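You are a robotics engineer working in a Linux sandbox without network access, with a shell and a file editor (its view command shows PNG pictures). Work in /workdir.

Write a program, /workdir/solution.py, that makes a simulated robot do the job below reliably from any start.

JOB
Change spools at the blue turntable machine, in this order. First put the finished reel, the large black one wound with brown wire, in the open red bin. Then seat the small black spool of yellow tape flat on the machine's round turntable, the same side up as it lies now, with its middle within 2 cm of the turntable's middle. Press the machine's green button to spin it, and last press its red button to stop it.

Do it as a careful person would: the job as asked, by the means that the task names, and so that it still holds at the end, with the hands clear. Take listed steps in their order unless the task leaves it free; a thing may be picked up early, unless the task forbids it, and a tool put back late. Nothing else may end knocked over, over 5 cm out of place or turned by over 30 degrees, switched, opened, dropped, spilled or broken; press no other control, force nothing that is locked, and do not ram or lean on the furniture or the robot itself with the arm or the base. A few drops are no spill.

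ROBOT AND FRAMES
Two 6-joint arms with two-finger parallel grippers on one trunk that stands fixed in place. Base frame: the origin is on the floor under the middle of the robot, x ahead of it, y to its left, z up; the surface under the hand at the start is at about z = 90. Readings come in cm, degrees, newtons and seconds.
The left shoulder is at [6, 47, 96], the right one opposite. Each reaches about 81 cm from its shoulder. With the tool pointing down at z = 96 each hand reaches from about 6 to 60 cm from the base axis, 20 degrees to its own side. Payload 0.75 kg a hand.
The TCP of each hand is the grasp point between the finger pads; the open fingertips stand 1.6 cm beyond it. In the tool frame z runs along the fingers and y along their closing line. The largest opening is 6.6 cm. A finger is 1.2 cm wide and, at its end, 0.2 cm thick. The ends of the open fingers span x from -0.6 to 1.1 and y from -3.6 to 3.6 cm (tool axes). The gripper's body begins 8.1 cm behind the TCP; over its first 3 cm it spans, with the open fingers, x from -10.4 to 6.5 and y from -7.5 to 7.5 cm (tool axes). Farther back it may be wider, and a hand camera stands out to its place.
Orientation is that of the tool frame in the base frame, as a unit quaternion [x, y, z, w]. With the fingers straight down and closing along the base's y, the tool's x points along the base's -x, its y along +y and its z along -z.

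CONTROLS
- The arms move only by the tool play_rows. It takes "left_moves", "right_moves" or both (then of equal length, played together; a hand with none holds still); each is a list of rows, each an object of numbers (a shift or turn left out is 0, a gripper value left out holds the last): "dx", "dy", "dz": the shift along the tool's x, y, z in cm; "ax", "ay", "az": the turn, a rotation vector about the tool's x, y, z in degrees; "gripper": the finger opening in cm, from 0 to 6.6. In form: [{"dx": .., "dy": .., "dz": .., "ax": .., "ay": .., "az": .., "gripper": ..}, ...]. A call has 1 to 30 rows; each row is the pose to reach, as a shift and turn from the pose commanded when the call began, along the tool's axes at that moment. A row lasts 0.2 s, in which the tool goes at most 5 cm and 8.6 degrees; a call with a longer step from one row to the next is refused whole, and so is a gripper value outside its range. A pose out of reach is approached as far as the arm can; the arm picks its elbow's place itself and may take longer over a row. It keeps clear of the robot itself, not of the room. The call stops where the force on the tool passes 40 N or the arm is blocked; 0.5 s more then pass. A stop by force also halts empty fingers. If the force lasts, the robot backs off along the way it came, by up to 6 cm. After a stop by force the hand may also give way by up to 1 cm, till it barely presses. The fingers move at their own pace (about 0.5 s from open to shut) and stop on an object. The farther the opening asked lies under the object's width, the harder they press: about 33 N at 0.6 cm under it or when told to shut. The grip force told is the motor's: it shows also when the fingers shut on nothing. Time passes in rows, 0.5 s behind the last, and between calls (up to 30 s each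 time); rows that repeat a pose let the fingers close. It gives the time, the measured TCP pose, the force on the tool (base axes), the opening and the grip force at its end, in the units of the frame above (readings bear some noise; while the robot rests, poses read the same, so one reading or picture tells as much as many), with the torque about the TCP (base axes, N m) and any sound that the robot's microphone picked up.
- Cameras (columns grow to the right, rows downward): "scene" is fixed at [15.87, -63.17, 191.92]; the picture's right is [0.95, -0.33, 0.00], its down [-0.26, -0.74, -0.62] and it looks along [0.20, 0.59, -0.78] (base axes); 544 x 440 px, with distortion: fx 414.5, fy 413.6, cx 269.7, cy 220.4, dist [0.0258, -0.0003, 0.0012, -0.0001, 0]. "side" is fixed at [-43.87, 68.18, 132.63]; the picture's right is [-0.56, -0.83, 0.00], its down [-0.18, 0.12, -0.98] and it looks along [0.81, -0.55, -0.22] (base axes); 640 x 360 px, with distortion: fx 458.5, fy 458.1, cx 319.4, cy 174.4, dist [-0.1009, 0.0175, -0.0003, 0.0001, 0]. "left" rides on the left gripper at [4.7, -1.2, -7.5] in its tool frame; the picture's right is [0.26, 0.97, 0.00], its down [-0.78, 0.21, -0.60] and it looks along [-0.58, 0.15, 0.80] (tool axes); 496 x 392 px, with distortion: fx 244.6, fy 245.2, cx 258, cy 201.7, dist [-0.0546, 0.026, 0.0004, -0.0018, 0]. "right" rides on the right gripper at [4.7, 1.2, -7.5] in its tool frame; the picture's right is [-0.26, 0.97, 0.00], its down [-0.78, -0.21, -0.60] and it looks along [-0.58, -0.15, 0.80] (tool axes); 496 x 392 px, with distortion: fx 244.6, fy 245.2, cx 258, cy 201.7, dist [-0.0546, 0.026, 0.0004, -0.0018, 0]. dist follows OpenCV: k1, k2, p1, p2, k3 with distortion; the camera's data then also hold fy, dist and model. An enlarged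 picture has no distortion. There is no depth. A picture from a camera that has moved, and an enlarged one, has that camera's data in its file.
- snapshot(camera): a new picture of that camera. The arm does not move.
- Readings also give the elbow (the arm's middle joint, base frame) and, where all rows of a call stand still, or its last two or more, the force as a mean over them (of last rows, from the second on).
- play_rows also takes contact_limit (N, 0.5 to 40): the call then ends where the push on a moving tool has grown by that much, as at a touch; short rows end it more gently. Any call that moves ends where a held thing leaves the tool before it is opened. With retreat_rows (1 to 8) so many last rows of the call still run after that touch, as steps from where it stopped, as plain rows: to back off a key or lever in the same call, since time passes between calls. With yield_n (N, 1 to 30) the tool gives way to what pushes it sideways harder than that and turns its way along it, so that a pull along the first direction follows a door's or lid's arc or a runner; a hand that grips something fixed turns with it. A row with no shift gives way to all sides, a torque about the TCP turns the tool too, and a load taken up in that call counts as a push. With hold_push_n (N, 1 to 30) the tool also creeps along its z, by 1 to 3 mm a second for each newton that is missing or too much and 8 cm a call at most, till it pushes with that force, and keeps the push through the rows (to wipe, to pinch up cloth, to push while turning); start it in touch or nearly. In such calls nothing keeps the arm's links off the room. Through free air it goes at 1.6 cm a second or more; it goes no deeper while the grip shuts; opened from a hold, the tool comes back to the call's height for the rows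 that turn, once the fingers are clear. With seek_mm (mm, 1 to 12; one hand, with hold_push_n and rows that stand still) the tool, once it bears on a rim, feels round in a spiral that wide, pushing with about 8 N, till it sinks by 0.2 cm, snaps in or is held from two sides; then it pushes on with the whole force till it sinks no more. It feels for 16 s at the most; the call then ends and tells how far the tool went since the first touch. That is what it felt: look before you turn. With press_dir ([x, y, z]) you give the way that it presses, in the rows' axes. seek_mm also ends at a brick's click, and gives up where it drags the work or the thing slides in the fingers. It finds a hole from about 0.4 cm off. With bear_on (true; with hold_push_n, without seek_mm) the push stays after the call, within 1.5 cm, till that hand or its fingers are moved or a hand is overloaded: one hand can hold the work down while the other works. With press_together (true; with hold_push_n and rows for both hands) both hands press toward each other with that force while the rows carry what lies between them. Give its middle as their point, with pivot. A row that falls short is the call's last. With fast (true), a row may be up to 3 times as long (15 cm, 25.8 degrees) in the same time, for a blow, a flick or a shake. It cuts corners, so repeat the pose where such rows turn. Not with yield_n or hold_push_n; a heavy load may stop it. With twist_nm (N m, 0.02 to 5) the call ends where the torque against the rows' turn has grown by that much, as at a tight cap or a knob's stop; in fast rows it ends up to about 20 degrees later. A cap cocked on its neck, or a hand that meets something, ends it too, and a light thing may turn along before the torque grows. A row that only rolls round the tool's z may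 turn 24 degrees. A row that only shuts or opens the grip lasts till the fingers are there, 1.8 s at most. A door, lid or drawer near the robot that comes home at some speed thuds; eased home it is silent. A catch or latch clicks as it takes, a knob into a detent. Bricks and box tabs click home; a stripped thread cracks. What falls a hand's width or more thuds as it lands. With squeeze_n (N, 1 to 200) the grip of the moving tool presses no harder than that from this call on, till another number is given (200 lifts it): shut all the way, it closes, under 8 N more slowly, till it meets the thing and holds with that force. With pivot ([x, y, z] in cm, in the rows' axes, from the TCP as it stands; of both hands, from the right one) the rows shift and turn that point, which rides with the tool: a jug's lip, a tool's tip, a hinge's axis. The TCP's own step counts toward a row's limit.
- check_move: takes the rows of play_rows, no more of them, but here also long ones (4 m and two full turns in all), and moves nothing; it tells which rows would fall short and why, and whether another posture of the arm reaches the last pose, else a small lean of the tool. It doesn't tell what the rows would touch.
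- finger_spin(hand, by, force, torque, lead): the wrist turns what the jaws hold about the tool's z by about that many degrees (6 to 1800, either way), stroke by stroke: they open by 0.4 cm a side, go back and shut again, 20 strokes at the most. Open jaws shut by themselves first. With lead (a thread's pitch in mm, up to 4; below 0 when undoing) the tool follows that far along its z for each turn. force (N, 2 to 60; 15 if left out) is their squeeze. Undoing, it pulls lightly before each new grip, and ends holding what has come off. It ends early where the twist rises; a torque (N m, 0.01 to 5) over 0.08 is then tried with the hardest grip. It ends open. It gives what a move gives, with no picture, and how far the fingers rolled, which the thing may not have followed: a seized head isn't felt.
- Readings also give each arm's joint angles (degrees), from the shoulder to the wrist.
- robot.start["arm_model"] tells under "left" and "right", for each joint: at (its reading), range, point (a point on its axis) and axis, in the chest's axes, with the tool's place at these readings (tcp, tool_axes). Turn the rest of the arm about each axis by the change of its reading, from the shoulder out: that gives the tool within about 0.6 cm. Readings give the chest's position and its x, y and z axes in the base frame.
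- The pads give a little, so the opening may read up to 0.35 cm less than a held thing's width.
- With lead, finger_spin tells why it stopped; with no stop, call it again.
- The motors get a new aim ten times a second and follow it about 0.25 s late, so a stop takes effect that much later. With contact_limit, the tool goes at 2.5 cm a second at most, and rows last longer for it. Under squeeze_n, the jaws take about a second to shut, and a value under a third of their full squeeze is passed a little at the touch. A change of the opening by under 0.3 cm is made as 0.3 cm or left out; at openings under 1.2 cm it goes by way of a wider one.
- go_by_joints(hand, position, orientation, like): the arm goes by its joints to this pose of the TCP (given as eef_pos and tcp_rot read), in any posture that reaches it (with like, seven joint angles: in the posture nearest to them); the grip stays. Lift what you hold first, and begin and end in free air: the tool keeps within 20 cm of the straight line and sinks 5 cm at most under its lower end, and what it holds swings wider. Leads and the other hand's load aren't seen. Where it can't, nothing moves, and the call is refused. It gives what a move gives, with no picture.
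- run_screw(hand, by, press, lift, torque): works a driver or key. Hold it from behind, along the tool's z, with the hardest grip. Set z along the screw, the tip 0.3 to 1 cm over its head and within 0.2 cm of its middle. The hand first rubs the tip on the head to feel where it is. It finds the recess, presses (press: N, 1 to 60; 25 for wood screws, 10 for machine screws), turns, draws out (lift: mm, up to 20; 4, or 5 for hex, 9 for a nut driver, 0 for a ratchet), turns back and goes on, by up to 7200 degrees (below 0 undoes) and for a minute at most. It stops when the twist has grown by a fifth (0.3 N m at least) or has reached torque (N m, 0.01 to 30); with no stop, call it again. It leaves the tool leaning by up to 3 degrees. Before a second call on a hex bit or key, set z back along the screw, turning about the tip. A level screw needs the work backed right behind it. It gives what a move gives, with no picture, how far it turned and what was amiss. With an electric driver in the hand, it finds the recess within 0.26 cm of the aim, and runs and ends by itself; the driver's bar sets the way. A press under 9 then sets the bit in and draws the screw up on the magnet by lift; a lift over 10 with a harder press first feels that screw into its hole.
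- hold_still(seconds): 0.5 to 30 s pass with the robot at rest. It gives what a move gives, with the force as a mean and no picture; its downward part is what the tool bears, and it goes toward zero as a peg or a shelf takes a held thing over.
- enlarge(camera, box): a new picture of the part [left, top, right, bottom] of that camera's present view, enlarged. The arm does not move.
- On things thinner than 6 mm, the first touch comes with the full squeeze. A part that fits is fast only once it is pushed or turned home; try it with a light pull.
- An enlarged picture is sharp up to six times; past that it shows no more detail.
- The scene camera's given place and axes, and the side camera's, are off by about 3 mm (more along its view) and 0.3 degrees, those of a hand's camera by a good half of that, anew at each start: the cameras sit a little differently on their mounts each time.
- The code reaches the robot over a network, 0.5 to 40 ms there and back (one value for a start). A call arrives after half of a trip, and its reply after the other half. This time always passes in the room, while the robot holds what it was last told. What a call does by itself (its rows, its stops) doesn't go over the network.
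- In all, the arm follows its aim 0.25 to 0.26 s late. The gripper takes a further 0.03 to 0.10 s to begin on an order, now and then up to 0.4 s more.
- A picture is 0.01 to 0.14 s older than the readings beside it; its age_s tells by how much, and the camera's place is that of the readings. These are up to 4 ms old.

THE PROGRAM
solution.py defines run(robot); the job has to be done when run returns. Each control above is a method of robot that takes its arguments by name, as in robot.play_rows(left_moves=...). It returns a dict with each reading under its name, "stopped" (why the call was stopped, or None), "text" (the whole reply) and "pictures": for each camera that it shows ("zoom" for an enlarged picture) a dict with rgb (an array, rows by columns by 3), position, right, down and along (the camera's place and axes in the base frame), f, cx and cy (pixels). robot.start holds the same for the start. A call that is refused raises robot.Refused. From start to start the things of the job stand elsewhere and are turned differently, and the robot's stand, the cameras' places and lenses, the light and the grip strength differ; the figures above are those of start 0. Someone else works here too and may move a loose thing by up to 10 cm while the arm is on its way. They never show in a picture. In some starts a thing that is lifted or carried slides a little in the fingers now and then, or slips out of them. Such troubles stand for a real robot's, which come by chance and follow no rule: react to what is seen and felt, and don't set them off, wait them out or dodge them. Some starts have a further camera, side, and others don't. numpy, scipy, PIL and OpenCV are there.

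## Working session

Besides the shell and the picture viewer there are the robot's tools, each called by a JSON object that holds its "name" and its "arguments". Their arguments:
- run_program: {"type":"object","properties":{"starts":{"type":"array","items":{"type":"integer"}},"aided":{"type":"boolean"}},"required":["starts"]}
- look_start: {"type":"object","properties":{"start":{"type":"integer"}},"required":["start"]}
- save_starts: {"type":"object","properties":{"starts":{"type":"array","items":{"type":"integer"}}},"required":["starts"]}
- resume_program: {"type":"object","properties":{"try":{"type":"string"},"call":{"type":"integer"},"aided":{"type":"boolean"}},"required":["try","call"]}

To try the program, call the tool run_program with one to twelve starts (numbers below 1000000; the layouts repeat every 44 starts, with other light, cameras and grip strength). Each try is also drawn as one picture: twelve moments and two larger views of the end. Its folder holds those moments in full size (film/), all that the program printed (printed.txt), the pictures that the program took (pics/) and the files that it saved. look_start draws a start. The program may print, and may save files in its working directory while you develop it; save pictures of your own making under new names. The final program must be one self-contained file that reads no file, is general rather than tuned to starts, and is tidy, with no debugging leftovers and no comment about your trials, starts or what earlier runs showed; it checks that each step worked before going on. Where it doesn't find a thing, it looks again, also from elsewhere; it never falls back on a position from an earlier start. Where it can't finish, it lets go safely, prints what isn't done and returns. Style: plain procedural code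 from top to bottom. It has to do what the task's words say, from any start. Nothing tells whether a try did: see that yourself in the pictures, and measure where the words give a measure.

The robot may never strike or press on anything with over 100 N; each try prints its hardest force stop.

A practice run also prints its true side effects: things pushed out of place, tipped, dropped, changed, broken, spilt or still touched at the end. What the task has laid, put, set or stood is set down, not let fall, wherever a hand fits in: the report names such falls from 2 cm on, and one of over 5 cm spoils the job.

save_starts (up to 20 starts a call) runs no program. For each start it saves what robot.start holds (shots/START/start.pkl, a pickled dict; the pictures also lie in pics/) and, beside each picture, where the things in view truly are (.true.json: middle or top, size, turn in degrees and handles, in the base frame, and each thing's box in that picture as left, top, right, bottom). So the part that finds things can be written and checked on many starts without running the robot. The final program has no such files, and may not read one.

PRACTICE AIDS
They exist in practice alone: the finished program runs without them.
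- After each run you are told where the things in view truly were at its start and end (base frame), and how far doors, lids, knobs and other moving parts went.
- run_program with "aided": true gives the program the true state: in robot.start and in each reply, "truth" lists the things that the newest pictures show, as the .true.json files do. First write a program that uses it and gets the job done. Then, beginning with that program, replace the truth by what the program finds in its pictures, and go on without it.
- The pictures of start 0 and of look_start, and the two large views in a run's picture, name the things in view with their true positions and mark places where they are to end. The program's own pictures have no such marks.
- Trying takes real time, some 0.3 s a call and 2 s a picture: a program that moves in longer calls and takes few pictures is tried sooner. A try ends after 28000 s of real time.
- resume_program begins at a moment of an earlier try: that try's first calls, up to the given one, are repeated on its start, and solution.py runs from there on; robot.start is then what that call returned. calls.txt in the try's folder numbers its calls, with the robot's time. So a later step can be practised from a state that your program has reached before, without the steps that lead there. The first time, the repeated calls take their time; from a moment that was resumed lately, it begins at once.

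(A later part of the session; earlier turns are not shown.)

View /workdir/v/a.png

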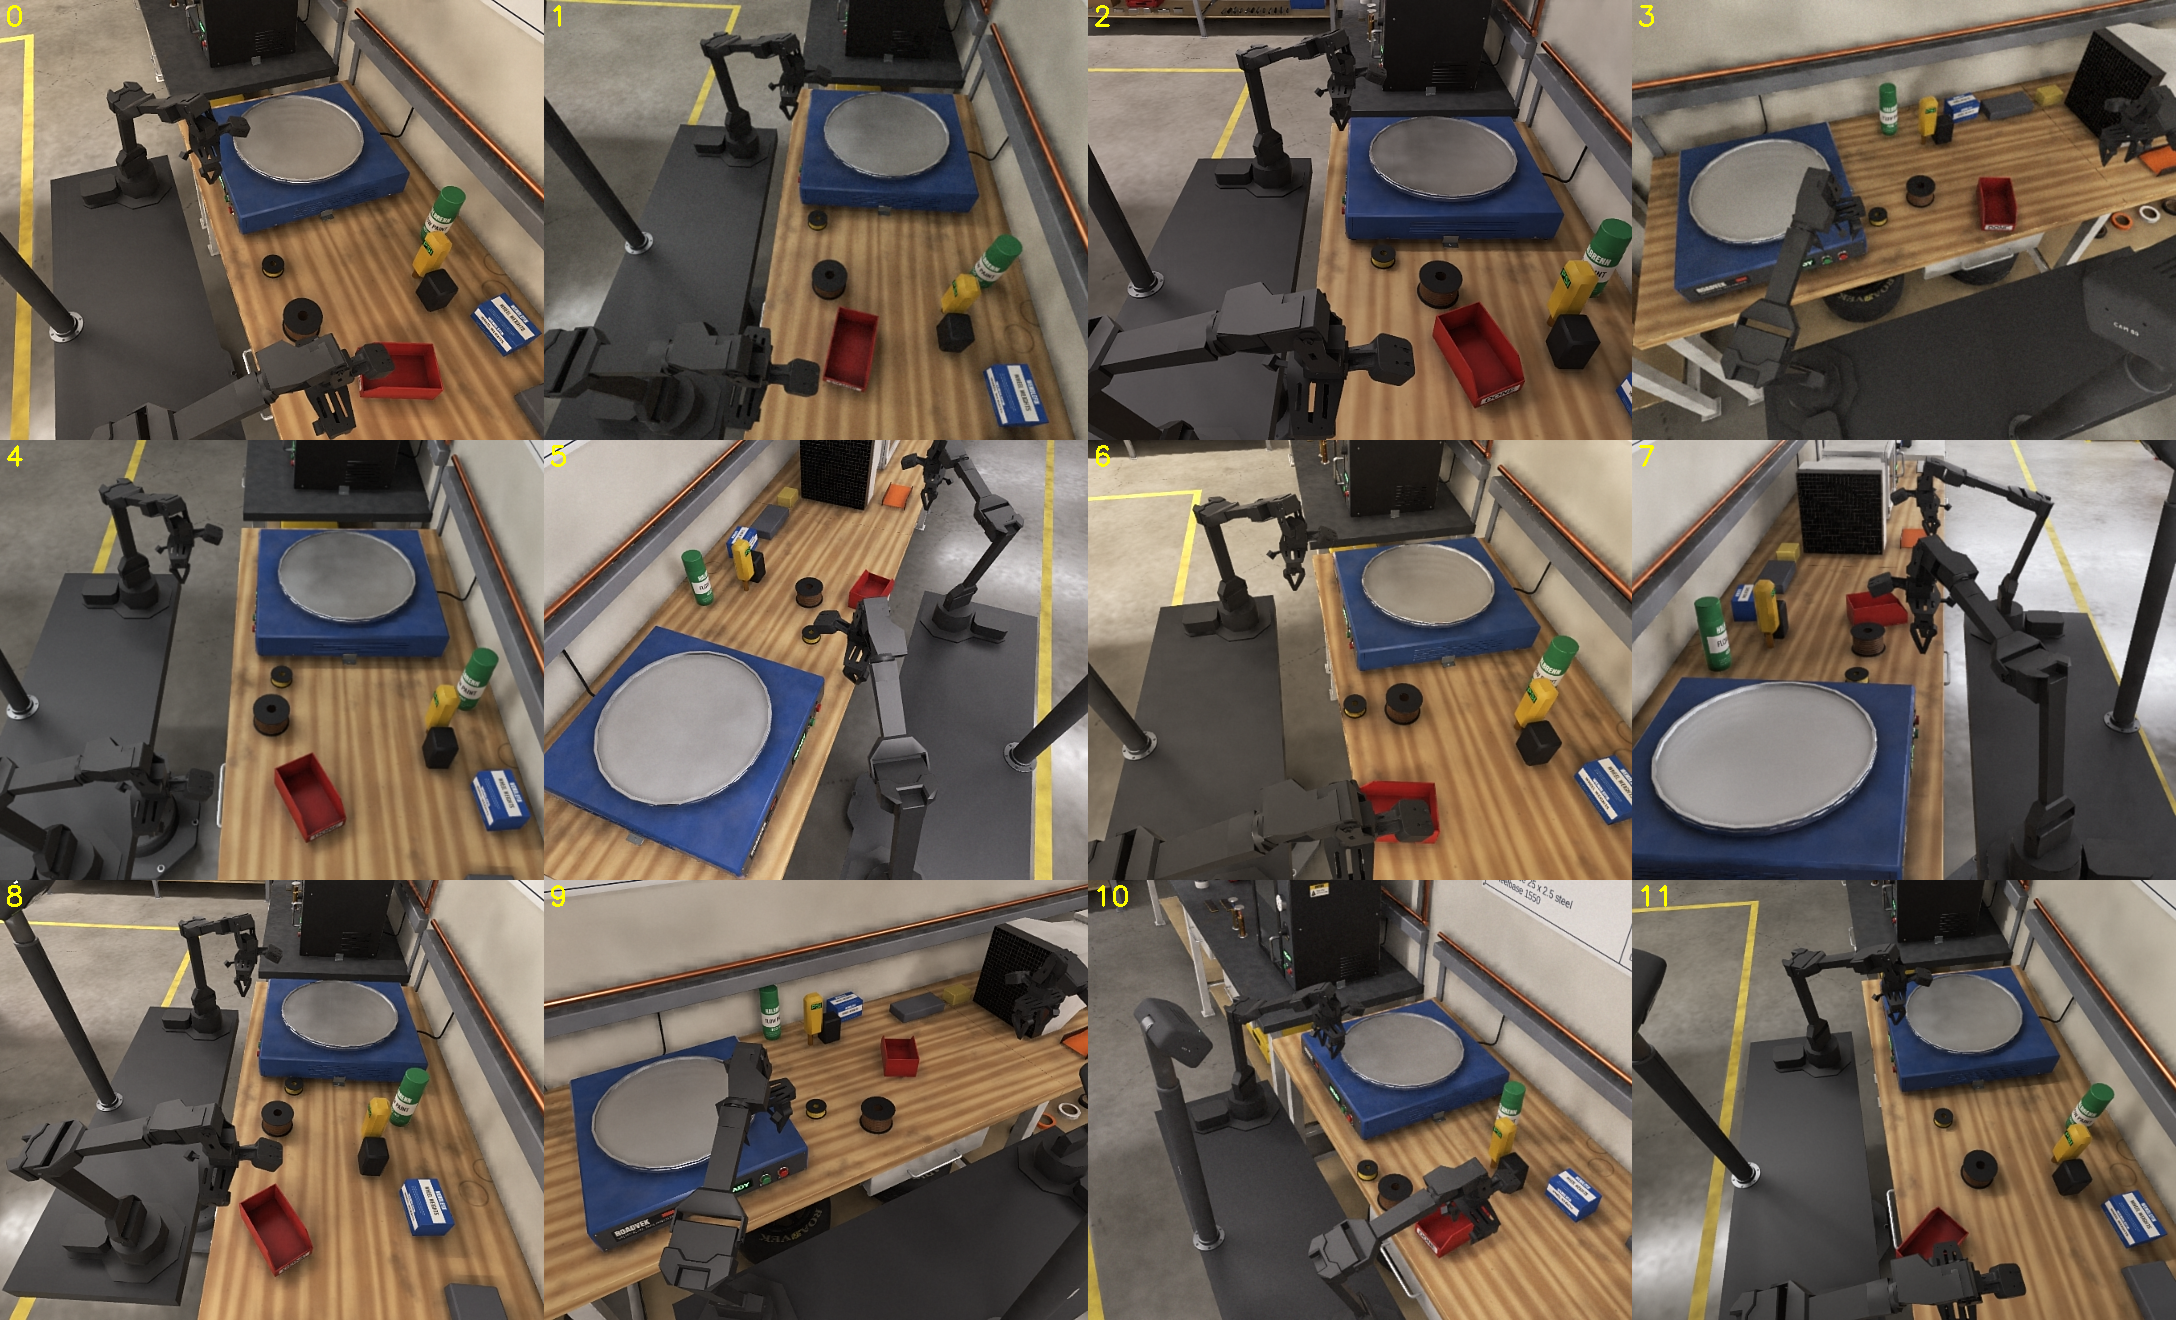

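View /workdir/v/b.png

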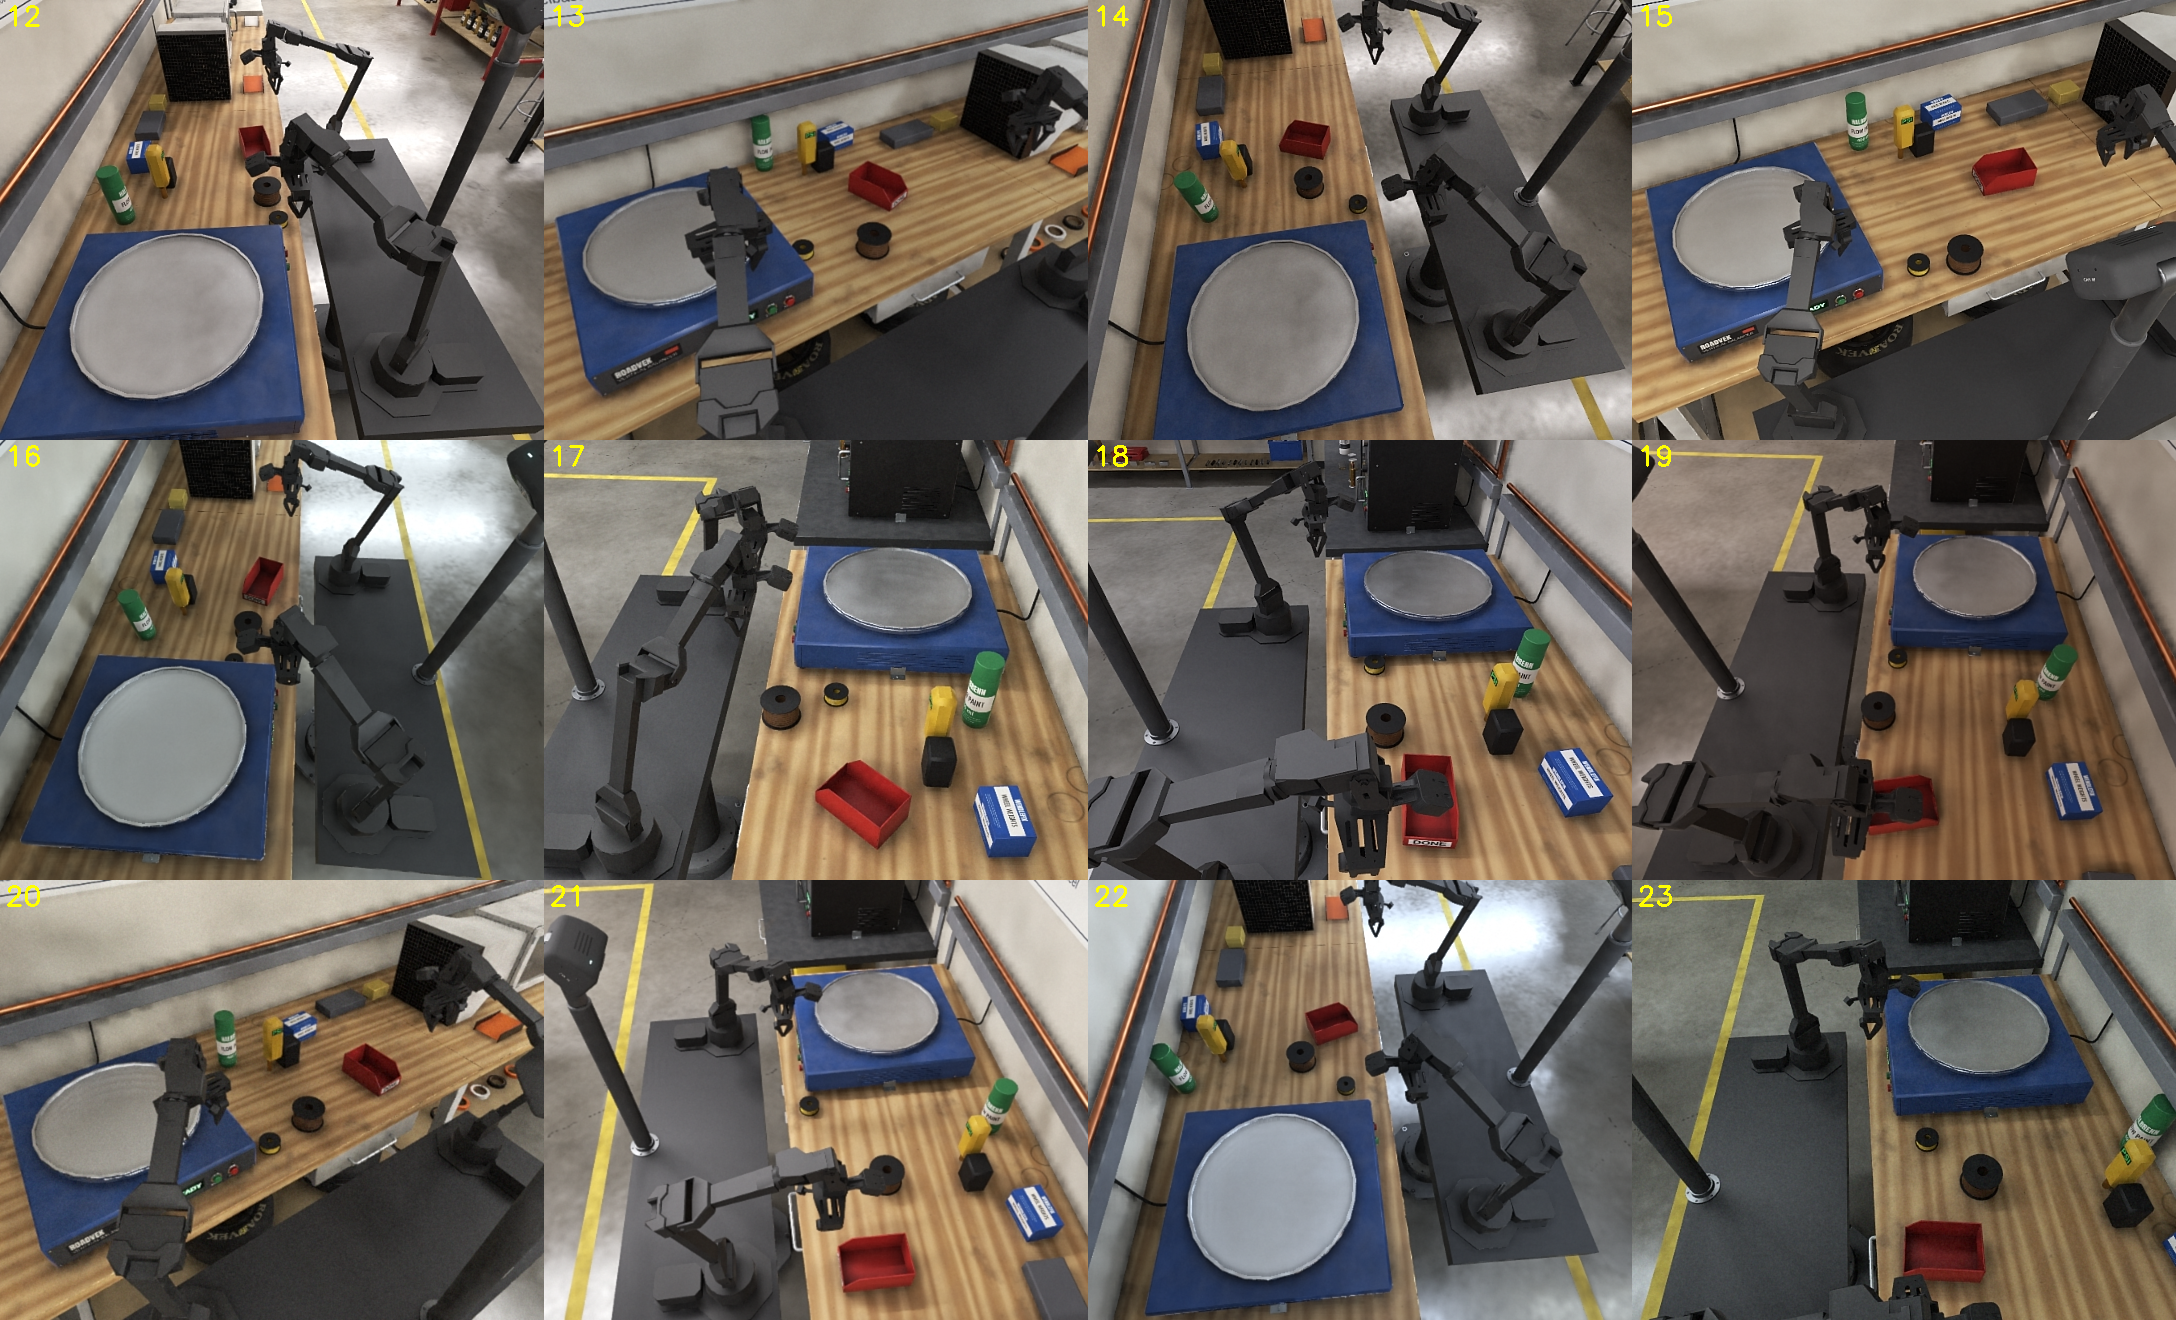

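```bash
cd /workdir; cat > solution.py <<'E'
import numpy as np, pickle, cv2
from scipy.spatial.transform import Rotation as Rot
S={}
def upd(r):
    S['r']=r; return r
def pose(h):
    r=S['r']; return np.array(r[h+'_eef_pos']), Rot.from_quat(r[h+'_tcp_rot'])
def down(yaw=0,pitch=0):
    return Rot.from_euler('z',yaw,degrees=True)*Rot.from_euler('y',-pitch,degrees=True)*Rot.from_quat([0,1,0,0])
def move(robot,h,p,R,grip=None,step=3,hold=1,**kw):
    p0,R0=pose(h); d=R0.inv().apply(np.array(p)-p0); a=(R0.inv()*R).as_rotvec(degrees=True)
    n=int(max(1,np.ceil(np.linalg.norm(d)/step),np.ceil(np.linalg.norm(a)/7)))
    rows=[]
    for i in list(range(1,n+1))+[n]*hold:
        row=dict(zip(['dx','dy','dz','ax','ay','az'],map(float,np.r_[d,a]*i/n)))
        if grip is not None: row['gripper']=grip
        rows.append(row)
    r=upd(robot.play_rows(**{h+'_moves':rows},**kw))
    p1,R1=pose(h)
    print(h,'to',np.round(p,2),'err',np.round(p1-p,2),np.round((R1*R.inv()).as_rotvec(degrees=True),1),r['stopped'],r[h+'_ft_force'],list(r.get('pictures',{})))
    return r
def proj(c,P):
    d=np.array(P)-c['position']; z=d@c['along']
    return np.array([c['cx']+c['f']*(d@c['right'])/z, c['cy']+c['f']*(d@c['down'])/z])
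def run(robot):
    upd(robot.start)
    T={t['name']:t for t in robot.start['truth']}
    print(robot.start['truth'])
    for cam in ['scene','side']:
        c=robot.start['pictures'][cam]
        for n,w in [('welding wire reel',45),('label tape',30),('finished parts bin',60),('wheel balancer start button',45)]:
            u=proj(c,T[n]['centre'])
            r=robot.enlarge(camera=cam,box=[int(u[0]-w),int(u[1]-w),int(u[0]+w),int(u[1]+w)])
            print(r['text'],{k:(v if k!='rgb' else v.shape) for k,v in r['pictures']['zoom'].items()})
    reel=np.array(T['welding wire reel']['centre']); tape=np.array(T['label tape']['centre']); b=np.array(T['finished parts bin']['centre'])
    r=move(robot,'right',[b[0]-3,b[1],108],down(0)); print(r['text'])
    r=robot.snapshot(camera='right'); print(r['text'], r.keys())
    move(robot,'right',[reel[0]-3,reel[1],108],down(0))
    robot.snapshot(camera='right')
    move(robot,'right',[reel[0],reel[1],101],down(0))
    robot.snapshot(camera='right')
    move(robot,'right',[reel[0],reel[1],101],down(0),grip=0,hold=4)
    robot.snapshot(camera='right')
    robot.enlarge(camera='right',box=[150,60,350,220])
    move(robot,'left',[tape[0],tape[1]+3,108],down(0))
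    robot.snapshot(camera='left')
    move(robot,'left',[tape[0],tape[1],98],down(0),grip=4)
    robot.snapshot(camera='left')
    for cam,P in [('side',pose('left')[0]),('scene',pose('left')[0]),('side',pose('right')[0])]:
        u=proj(robot.start['pictures'][cam],P+[0,0,6]); w=60
        robot.enlarge(camera=cam,box=[int(u[0]-w),int(u[1]-w),int(u[0]+w),int(u[1]+w)])
E
```

```text
(no output)
```

{"name": "run_program", "arguments": {"starts": [0], "aided": true}}

```text
start 0: the program ran to its end; ended at 10 s after 24 calls; force stops 0; side effects: none; picture: runs/003_start0/film.png
truly, at the start (base frame, cm): welding wire reel middle [38.9, -23.1, 93.0], turned -127.0 degrees; finished parts bin middle [55.1, -42.0, 93.7], turned -110.0 degrees; label tape middle [37.6, -4.4, 91.4], turned -126.0 degrees; wheel balancer table top top [60.0, 35.0, 101.7], turned -90.0 degrees; wheel balancer start button middle [31.2, 21.4, 95.0], slid to -0.0 (shut 0.0, open 0.4); wheel balancer stop button middle [31.2, 16.6, 95.0], slid to -0.0 (shut 0.0, open 0.4); wheel balancer table middle [60.0, 35.0, 101.1], turned to 0.0 degrees (shut 0.0, open 360.0); aero bench drawer middle [43.3, -30.0, 77.3], slid to 0.0 (shut 0.0, open 35.1)
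truly, at the end (base frame, cm): welding wire reel middle [38.9, -23.1, 93.0], turned -127.0 degrees; finished parts bin middle [55.1, -42.0, 93.7], turned -110.0 degrees; label tape middle [37.6, -4.4, 91.4], turned -126.0 degrees; wheel balancer table top top [60.0, 35.0, 101.7], turned -90.0 degrees; wheel balancer start button middle [31.2, 21.4, 95.0], slid to -0.0 (shut 0.0, open 0.4); wheel balancer stop button middle [31.2, 16.6, 95.0], slid to -0.0 (shut 0.0, open 0.4); aero bench drawer middle [43.3, -30.0, 77.3], slid to 0.0 (shut 0.0, open 35.1); cordless inflator middle [75.0, -24.2, 100.0], turned -90.0 degrees; wheel balancer table middle [60.0, 35.0, 101.1], turned to 0.0 degrees (shut 0.0, open 360.0)
truly, parts that move: wheel balancer start button slides from 0 (shut) to 4 (open) mm: -0 at the start, -0 to -0 on the way, -0 at the end; wheel balancer stop button slides from 0 (shut) to 4 (open) mm: -0 at the start, -0 to -0 on the way, -0 at the end; wheel balancer table turns from 0 (shut) to 360 (open) degrees: 0 at the start, 0 to 0 on the way, 0 at the end; aero bench drawer slides from 0 (shut) to 351 (open) mm: 0 at the start, 0 to 0 on the way, 0 at the end
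ray([-0.5593, -0.829 ,  0.    ]), 'down': array([-0.184 ,  0.1241, -0.9751]), 'along': array([ 0.8083, -0.5453, -0.222 ]), 'f': 1796.8, 'cx': -102.4, 'cy': 5.5, 'age_s': 0.063, 'rgb': (358, 640, 3)}
5.90 times; it has an f, cx and cy of its own {'position': array([-43.87,  68.18, 132.63]), 'right': array([-0.5593, -0.829 ,  0.    ]), 'down': array([-0.184 ,  0.1241, -0.9751]), 'along': array([ 0.8083, -0.5453, -0.222 ]), 'f': 2703.1, 'cx': -21.9, 'cy': -204.6, 'age_s': 0.083, 'rgb': (358, 640, 3)}
2.93 times; it has an f, cx and cy of its own {'position': array([-43.87,  68.18, 132.63]), 'right': array([-0.5593, -0.829 ,  0.    ]), 'down': array([-0.184 ,  0.1241, -0.9751]), 'along': array([ 0.8083, -0.5453, -0.222 ]), 'f': 1345.6, 'cx': -9.1, 'cy': 123.2, 'age_s': 0.103, 'rgb': (358, 640, 3)}
3.92 times; it has an f, cx and cy of its own {'position': array([-43.87,  68.18, 132.63]), 'right': array([-0.5593, -0.829 ,  0.    ]), 'down': array([-0.184 ,  0.1241, -0.9751]), 'along': array([ 0.8083, -0.5453, -0.222 ]), 'f': 1798.6, 'cx': 384.9, 'cy': -147.7, 'age_s': 0.056, 'rgb': (358, 640, 3)}
right to [ 52.1 -42.  108. ] err [-0.05 -0.31  0.07] [ 0.   0.2 -0.1] None [-22.9, -3.4, -12.4] []
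time: 2.5
left_eef_pos: [25.93, 13.25, 117.28]
left_tcp_rot: [0.0, 1.0, 0.005, -0.002]
left_ft_force: [1.8, -1.5, 2.3]
left_torque: [-0.03, 0.01, -0.04]
left_gripper_width: 6.6
left_finger_force: 0.1
left_joint angles: [59.5, 13.0, 0.0, 50.6, -0.1, 117.0, 59.4]
left_elbow: [12.41, 36.2, 123.89]
right_eef_pos: [52.05, -42.31, 108.07]
right_tcp_rot: [0.001, 1.0, 0.0, -0.002]
right_ft_force: [-22.9, -3.4, -12.4]
right_torque: [0.0, -0.41, 0.03]
right_gripper_width: 6.6
right_finger_force: 0.1
right_joint angles: [5.8, 22.8, 0.0, 54.3, 0.0, 103.1, 5.8]
right_elbow: [23.01, -45.31, 121.31]
right joints allow a turn about the tool's z of: [170.0, -180.0]
chest position: [0.01, 0.0, 96.01]
chest axes: [[1.0, 0.0, 0.0], [0.0, 1.0, 0.0], [0.0, 0.0, 1.0]]
taken dict_keys(['stopped', 'text', 'taken', 'truth', 'pictures'])
right to [ 35.9 -23.1 108. ] err [ 0.34  0.39 -0.99] [-1.1  1.   0.1] None [15.7, 11.0, 7.4] []
right to [ 38.9 -23.1 101. ] err [-0.2   0.02  1.42] [ 1.1 -1.8  0.1] None [0.3, 1.3, 5.6] []
right to [ 38.9 -23.1 101. ] err [ 0.02 -0.01 -0.1 ] [-0.1 -0.1  0.1] None [1.5, 0.6, 5.4] []
left to [ 37.6  -1.4 108. ] err [-6.2   7.65  4.89] [-0.2  0.2 -0.1] None [-7.8, 10.2, -6.2] []
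left to [37.6 -4.4 98. ] err [-5.34  9.35 12.81] [0.  0.1 0. ] None [-6.3, 9.6, -2.2] []
```

```bash
cd /workdir; ls runs/003_start0 runs/003_start0/pics; cat runs/003_start0/calls.txt | cut -c1-200; head -c 3500 runs/003_start0/printed.txt | tail -c 1500; cat > dev/mp.py <<'E'
import sys,numpy as np,cv2
# montage: out ncols scale files...
out=sys.argv[1]; nc=int(sys.argv[2]); sc=float(sys.argv[3]); fs=sys.argv[4:]
ims=[cv2.imread(f) for f in fs]
ims=[cv2.resize(i,None,fx=sc,fy=sc,interpolation=cv2.INTER_AREA if sc<1 else cv2.INTER_CUBIC) for i in ims]
H=max(i.shape[0] for i in ims); W=max(i.shape[1] for i in ims)
o=np.zeros((H*((len(ims)+nc-1)//nc),W*nc,3),np.uint8)
for k,(i,f) in enumerate(zip(ims,fs)):
    cv2.putText(i,f.split('/')[-1][:-4],(3,14),0,0.5,(0,255,255),1)
    o[k//nc*H:k//nc*H+i.shape[0],k%nc*W:k%nc*W+i.shape[1]]=i
cv2.imwrite(out,o)
E
python3 dev/mp.py v/a.png 3 1 $(ls runs/003_start0/pics/*zoom*.png | head -9)
```

```text
runs/003_start0:
calls.txt
film
film.png
pics
printed.txt
solution.py

runs/003_start0/pics:
000_left.json
000_left.png
000_right.json
000_right.png
000_scene.json
000_scene.png
000_side.json
000_side.png
001_zoom.json
001_zoom.png
002_zoom.json
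002_zoom.png
003_zoom.json
003_zoom.png
004_zoom.json
004_zoom.png
005_zoom.json
005_zoom.png
006_zoom.json
006_zoom.png
007_zoom.json
007_zoom.png
008_zoom.json
008_zoom.png
010_right.json
010_right.png
013_right.json
013_right.png
015_right.json
015_right.png
017_right.json
017_right.png
018_zoom.json
018_zoom.png
020_left.json
020_left.png
023_left.json
023_left.png
024_zoom.json
024_zoom.png
025_zoom.json
025_zoom.png
026_zoom.json
026_zoom.png
1 0.1 s enlarge
2 0.1 s enlarge
3 0.1 s enlarge
4 0.1 s enlarge
5 0.1 s enlarge
6 0.1 s enlarge
7 0.2 s enlarge
8 0.2 s enlarge
9 2.5 s play_rows
10 2.5 s snapshot
11 5.1 s play_rows
12 5.1 s snapshot
13 6.4 s play_rows
14 6.4 s snapshot
15 7.9 s play_rows
16 8.0 s snapshot
17 8.0 s enlarge
18 9.3 s play_rows
19 9.3 s snapshot
20 10.2 s play_rows
21 10.2 s snapshot
22 10.3 s enlarge
23 10.3 s enlarge
24 10.3 s enlarge
rray([-0.2558, -0.7412, -0.6207]), 'along': array([ 0.2025,  0.5867, -0.7841]), 'f': 1536.4, 'cx': -200.1, 'cy': -330.0, 'age_s': 0.053, 'rgb': (442, 544, 3)}
4.90 times; it has an f, cx and cy of its own {'position': array([ 15.87, -63.17, 191.92]), 'right': array([ 0.9453, -0.3263,  0.    ]), 'down': array([-0.2558, -0.7412, -0.6207]), 'along': array([ 0.2025,  0.5867, -0.7841]), 'f': 2030.7, 'cx': 480.7, 'cy': 325.7, 'age_s': 0.073, 'rgb': (442, 544, 3)}
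3.92 times; it has an f, cx and cy of its own {'position': array([-43.87,  68.18, 132.63]), 'right': array([-0.5593, -0.829 ,  0.    ]), 'down': array([-0.184 ,  0.1241, -0.9751]), 'along': array([ 0.8083, -0.5453, -0.222 ]), 'f': 1796.8, 'cx': -102.4, 'cy': 5.5, 'age_s': 0.063, 'rgb': (358, 640, 3)}
5.90 times; it has an f, cx and cy of its own {'position': array([-43.87,  68.18, 132.63]), 'right': array([-0.5593, -0.829 ,  0.    ]), 'down': array([-0.184 ,  0.1241, -0.9751]), 'along': array([ 0.8083, -0.5453, -0.222 ]), 'f': 2703.1, 'cx': -21.9, 'cy': -204.6, 'age_s': 0.083, 'rgb': (358, 640, 3)}
2.93 times; it has an f, cx and cy of its own {'position': array([-43.87,  68.18, 132.63]), 'right': array([-0.5593, -0.829 ,  0.    ]), 'down': array([-0.184 ,  0.1241, -0.9751]), 'along': array([ 0.8083, -0.5453, -0.222 ]), 'f': 1345.6, 'cx': -9.1, 'cy': 123.2, 'age_s': 0.103, 'rgb': (358, 640, 3)}
3.92 times; it has an f, cx and cy of its own {'position': array([-43.87,  68.18, 132.63]), 'right': array([-0.5593, -0.829 ,  0. 
```

View /workdir/v/a.png

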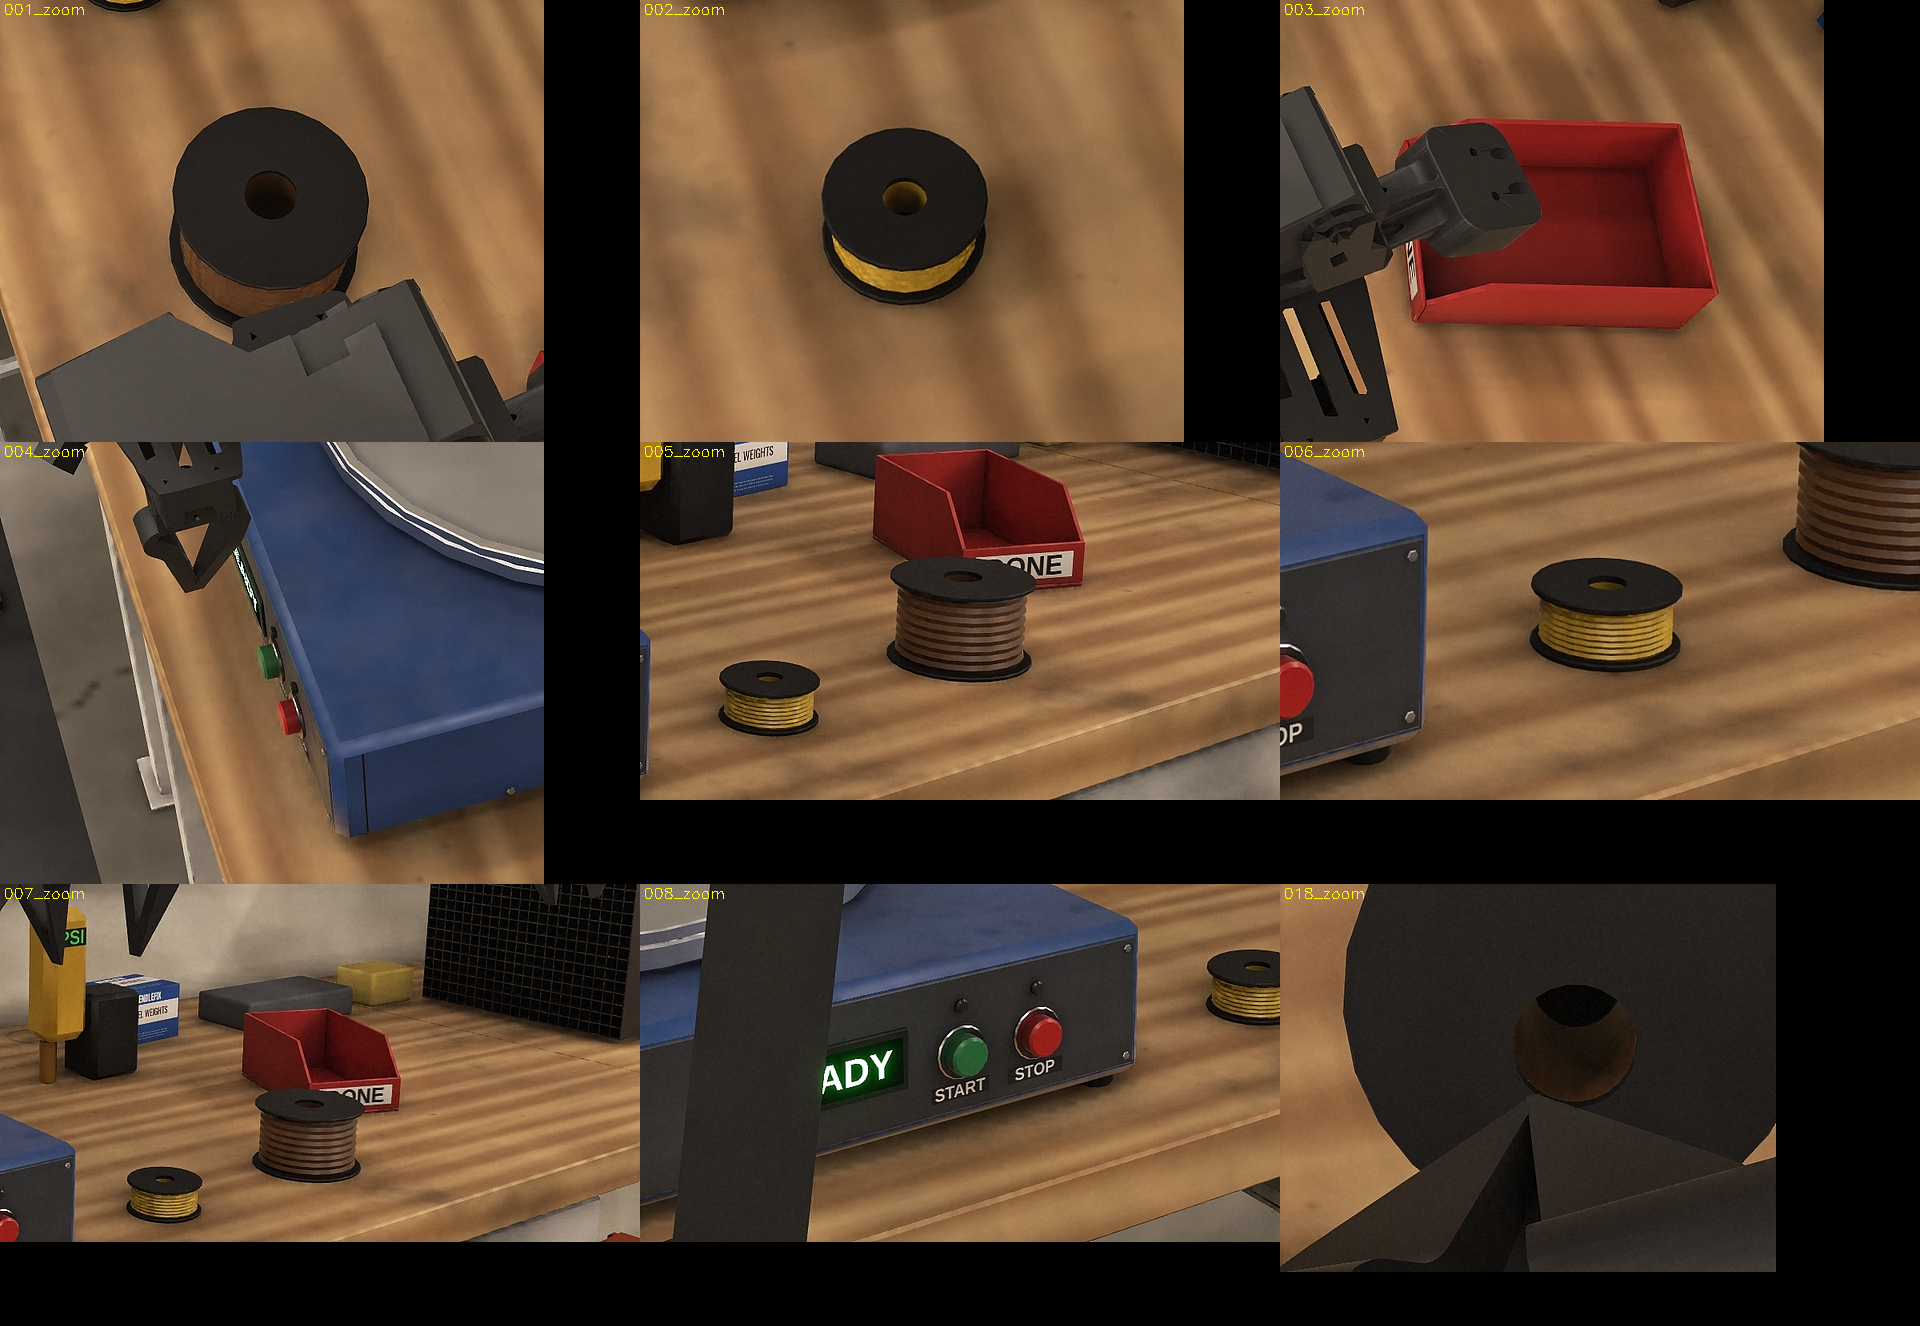

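```bash
cd /workdir; P=runs/003_start0/pics; python3 dev/mp.py v/a.png 3 1 $P/010_right.png $P/013_right.png $P/015_right.png $P/017_right.png $P/020_left.png $P/024_zoom.png $P/025_zoom.png $P/026_zoom.png; cat $P/018_zoom.json $P/017_right.json
```

```text
{"position": [34.18, -21.82, 108.49], "right": [0.2537, 0.9673, -0.0019], "down": [0.7749, -0.202, 0.599], "along": [0.5791, -0.1534, -0.8008], "f": 581.8, "cx": 266.6, "cy": 343.9, "age_s": 0.044}{"position": [34.18, -21.82, 108.49], "right": [0.2537, 0.9673, -0.0018], "down": [0.7749, -0.202, 0.599], "along": [0.5791, -0.1534, -0.8008], "f": 244.6, "cx": 258.0, "cy": 201.7, "fy": 245.2, "dist": [-0.0546, 0.026, 0.0004, -0.0018, 0], "model": "radial", "age_s": 0.024}
```

View /workdir/v/a.png

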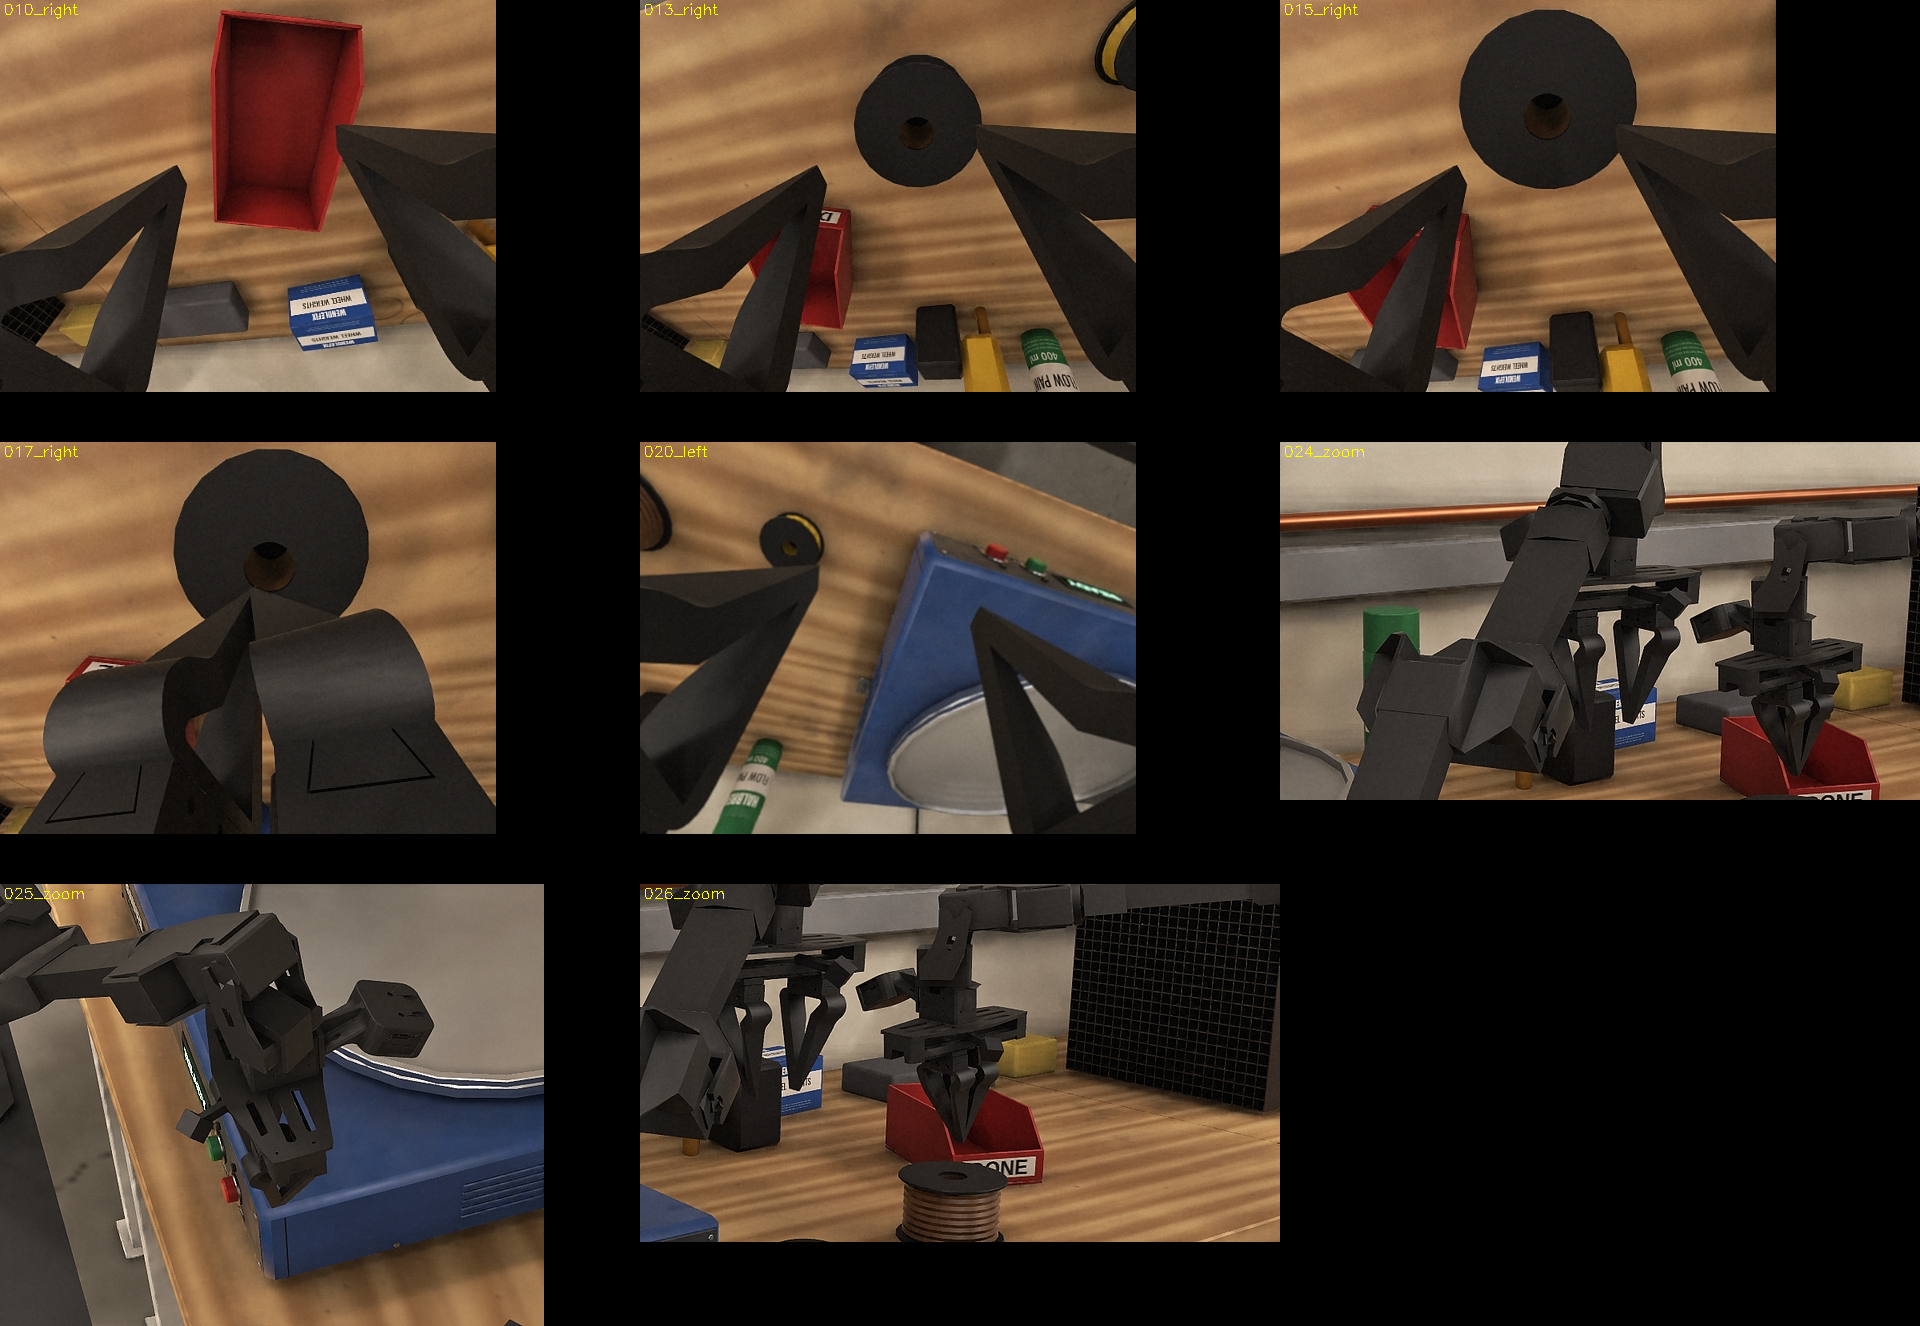

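```bash
cd /workdir; cat > dev/lib0.py <<'E'
import numpy as np, pickle, cv2
from scipy.spatial.transform import Rotation as Rot
np.set_printoptions(precision=2,suppress=True,linewidth=200)
S={}; CMD={}; LOG=[]
def init(robot):
    S['robot']=robot; S['r']=robot.start
    for h in ('left','right'): CMD[h]=pose(h)
def pose(h):
    r=S['r']; return np.array(r[h+'_eef_pos']), Rot.from_quat(r[h+'_tcp_rot'])
def ori(yaw=0,tilt=0,roll=0):
    return Rot.from_euler('z',yaw,degrees=True)*Rot.from_euler('y',-tilt,degrees=True)*Rot.from_quat([0,1,0,0])*Rot.from_euler('z',roll,degrees=True)
def move(h,p=None,R=None,grip=None,step=3,hold=1,say='',**kw):
    robot=S['robot']
    p0,R0=CMD[h]
    p=p0 if p is None else np.array(p,float); R=R0 if R is None else R
    d=R0.inv().apply(p-p0); a=(R0.inv()*R).as_rotvec(degrees=True)
    n=int(max(1,np.ceil(np.linalg.norm(d)/step),np.ceil(np.linalg.norm(a)/7)))
    rows=[]
    for i in list(range(1,n+1))+[n]*hold:
        row=dict(zip(['dx','dy','dz','ax','ay','az'],map(float,np.r_[d,a]*i/n)))
        if grip is not None: row['gripper']=grip
        rows.append(row)
    r=S['r']=robot.play_rows(**{h+'_moves':rows},**kw)
    p1,R1=pose(h)
    CMD[h]=(p,R)
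    if r['stopped']: CMD[h]=(p1,R1)
    print(say,h,'cmd',p,'at',p1,'e',p1-p,(R1*R.inv()).as_rotvec(degrees=True).round(1),'F',r[h+'_ft_force'],'w',r[h+'_gripper_width'],r[h+'_finger_force'],r['stopped'] or '')
    extra=[l for l in r['text'].split('\n') if not l.startswith(('left','right','chest','time'))]
    if extra: print('   TEXT',extra)
    LOG.append(dict(h=h,p=p,q=R.as_quat(),r={k:v for k,v in r.items() if k!='pictures'}))
    return r
def goto(h,p,R=None,n=3,tol=0.1,**kw):
    p=np.array(p,float)
    move(h,p,R,**kw)
    for i in range(n):
        e=p-pose(h)[0]
        if np.abs(e).max()<tol: break
        move(h,CMD[h][0]+e,None,hold=0,say='  fix')
def proj(c,P):
    d=np.array(P)-c['position']; z=d@c['along']
    return np.array([c['cx']+c['f']*(d@c['right'])/z, c['cy']+c['f']*(d@c['down'])/z])
def truth(r,say=True):
    T={t['name']:t for t in r['truth']}
    if say: print('   TRUTH',[(n[:7],t['centre'],t['yaw'],t['tilt']) for n,t in T.items() if n in('welding wire reel','label tape','finished parts bin')])
    return T
def snap(cam,say=True):
    r=S['robot'].snapshot(camera=cam); return truth(r,say)
def zoom(cam,P,w):
    u=proj(S['robot'].start['pictures'][cam],P)
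    r=S['robot'].enlarge(camera=cam,box=[int(u[0]-w),int(u[1]-w*.6),int(u[0]+w),int(u[1]+w*.6)]); return r
E
cat > dev/e1.py <<'E'
def run(robot):
    init(robot); T=truth(robot.start)
    reel=np.array(T['welding wire reel']['centre']); tape=np.array(T['label tape']['centre']); b=np.array(T['finished parts bin']['centre'])
    h='right'
    goto(h,[reel[0]+3,reel[1],100],ori(0),grip=0)
    snap(h)
    move(h,CMD[h][0]-[0,0,5],step=0.3,contact_limit=6,say='on flange'); zoom('side',reel+[0,0,4],55)
    goto(h,[reel[0],reel[1],99],ori(0)); snap(h)
    move(h,CMD[h][0]-[0,0,6],step=0.3,contact_limit=6,say='in hole'); zoom('side',reel+[0,0,4],55); snap(h)
    move(h,CMD[h][0]+[0,0,5]); move(h,[reel[0],reel[1],102])
    move(h,[tape[0],tape[1],102],ori(45))
    goto(h,[tape[0],tape[1],96],ori(45)); snap(h)
    move(h,CMD[h][0]-[0,0,4],step=0.3,contact_limit=6,say='in tape hole'); zoom('side',tape+[0,0,4],55); snap(h)
    move(h,[tape[0],tape[1],102],ori(45))
    move(h,[reel[0],reel[1],102],ori(0),grip=5.6)
    goto(h,[reel[0],reel[1]-3.1,99],ori(0)); snap(h)
    move(h,CMD[h][0]-[0,0,4.5],step=0.3,contact_limit=6,say='one finger in'); zoom('side',reel+[0,0,4],55); snap(h)
    move(h,grip=0,hold=4,say='shut'); zoom('side',reel+[0,0,4],55); snap(h)
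    move(h,CMD[h][0]+[0,0,10],step=1,say='lift'); zoom('side',reel+[0,0,10],55); snap(h)
    r=robot.hold_still(seconds=3); print(r['text']); snap('scene')
E
cat dev/lib0.py dev/e1.py > solution.py
```

```text
(no output)
```

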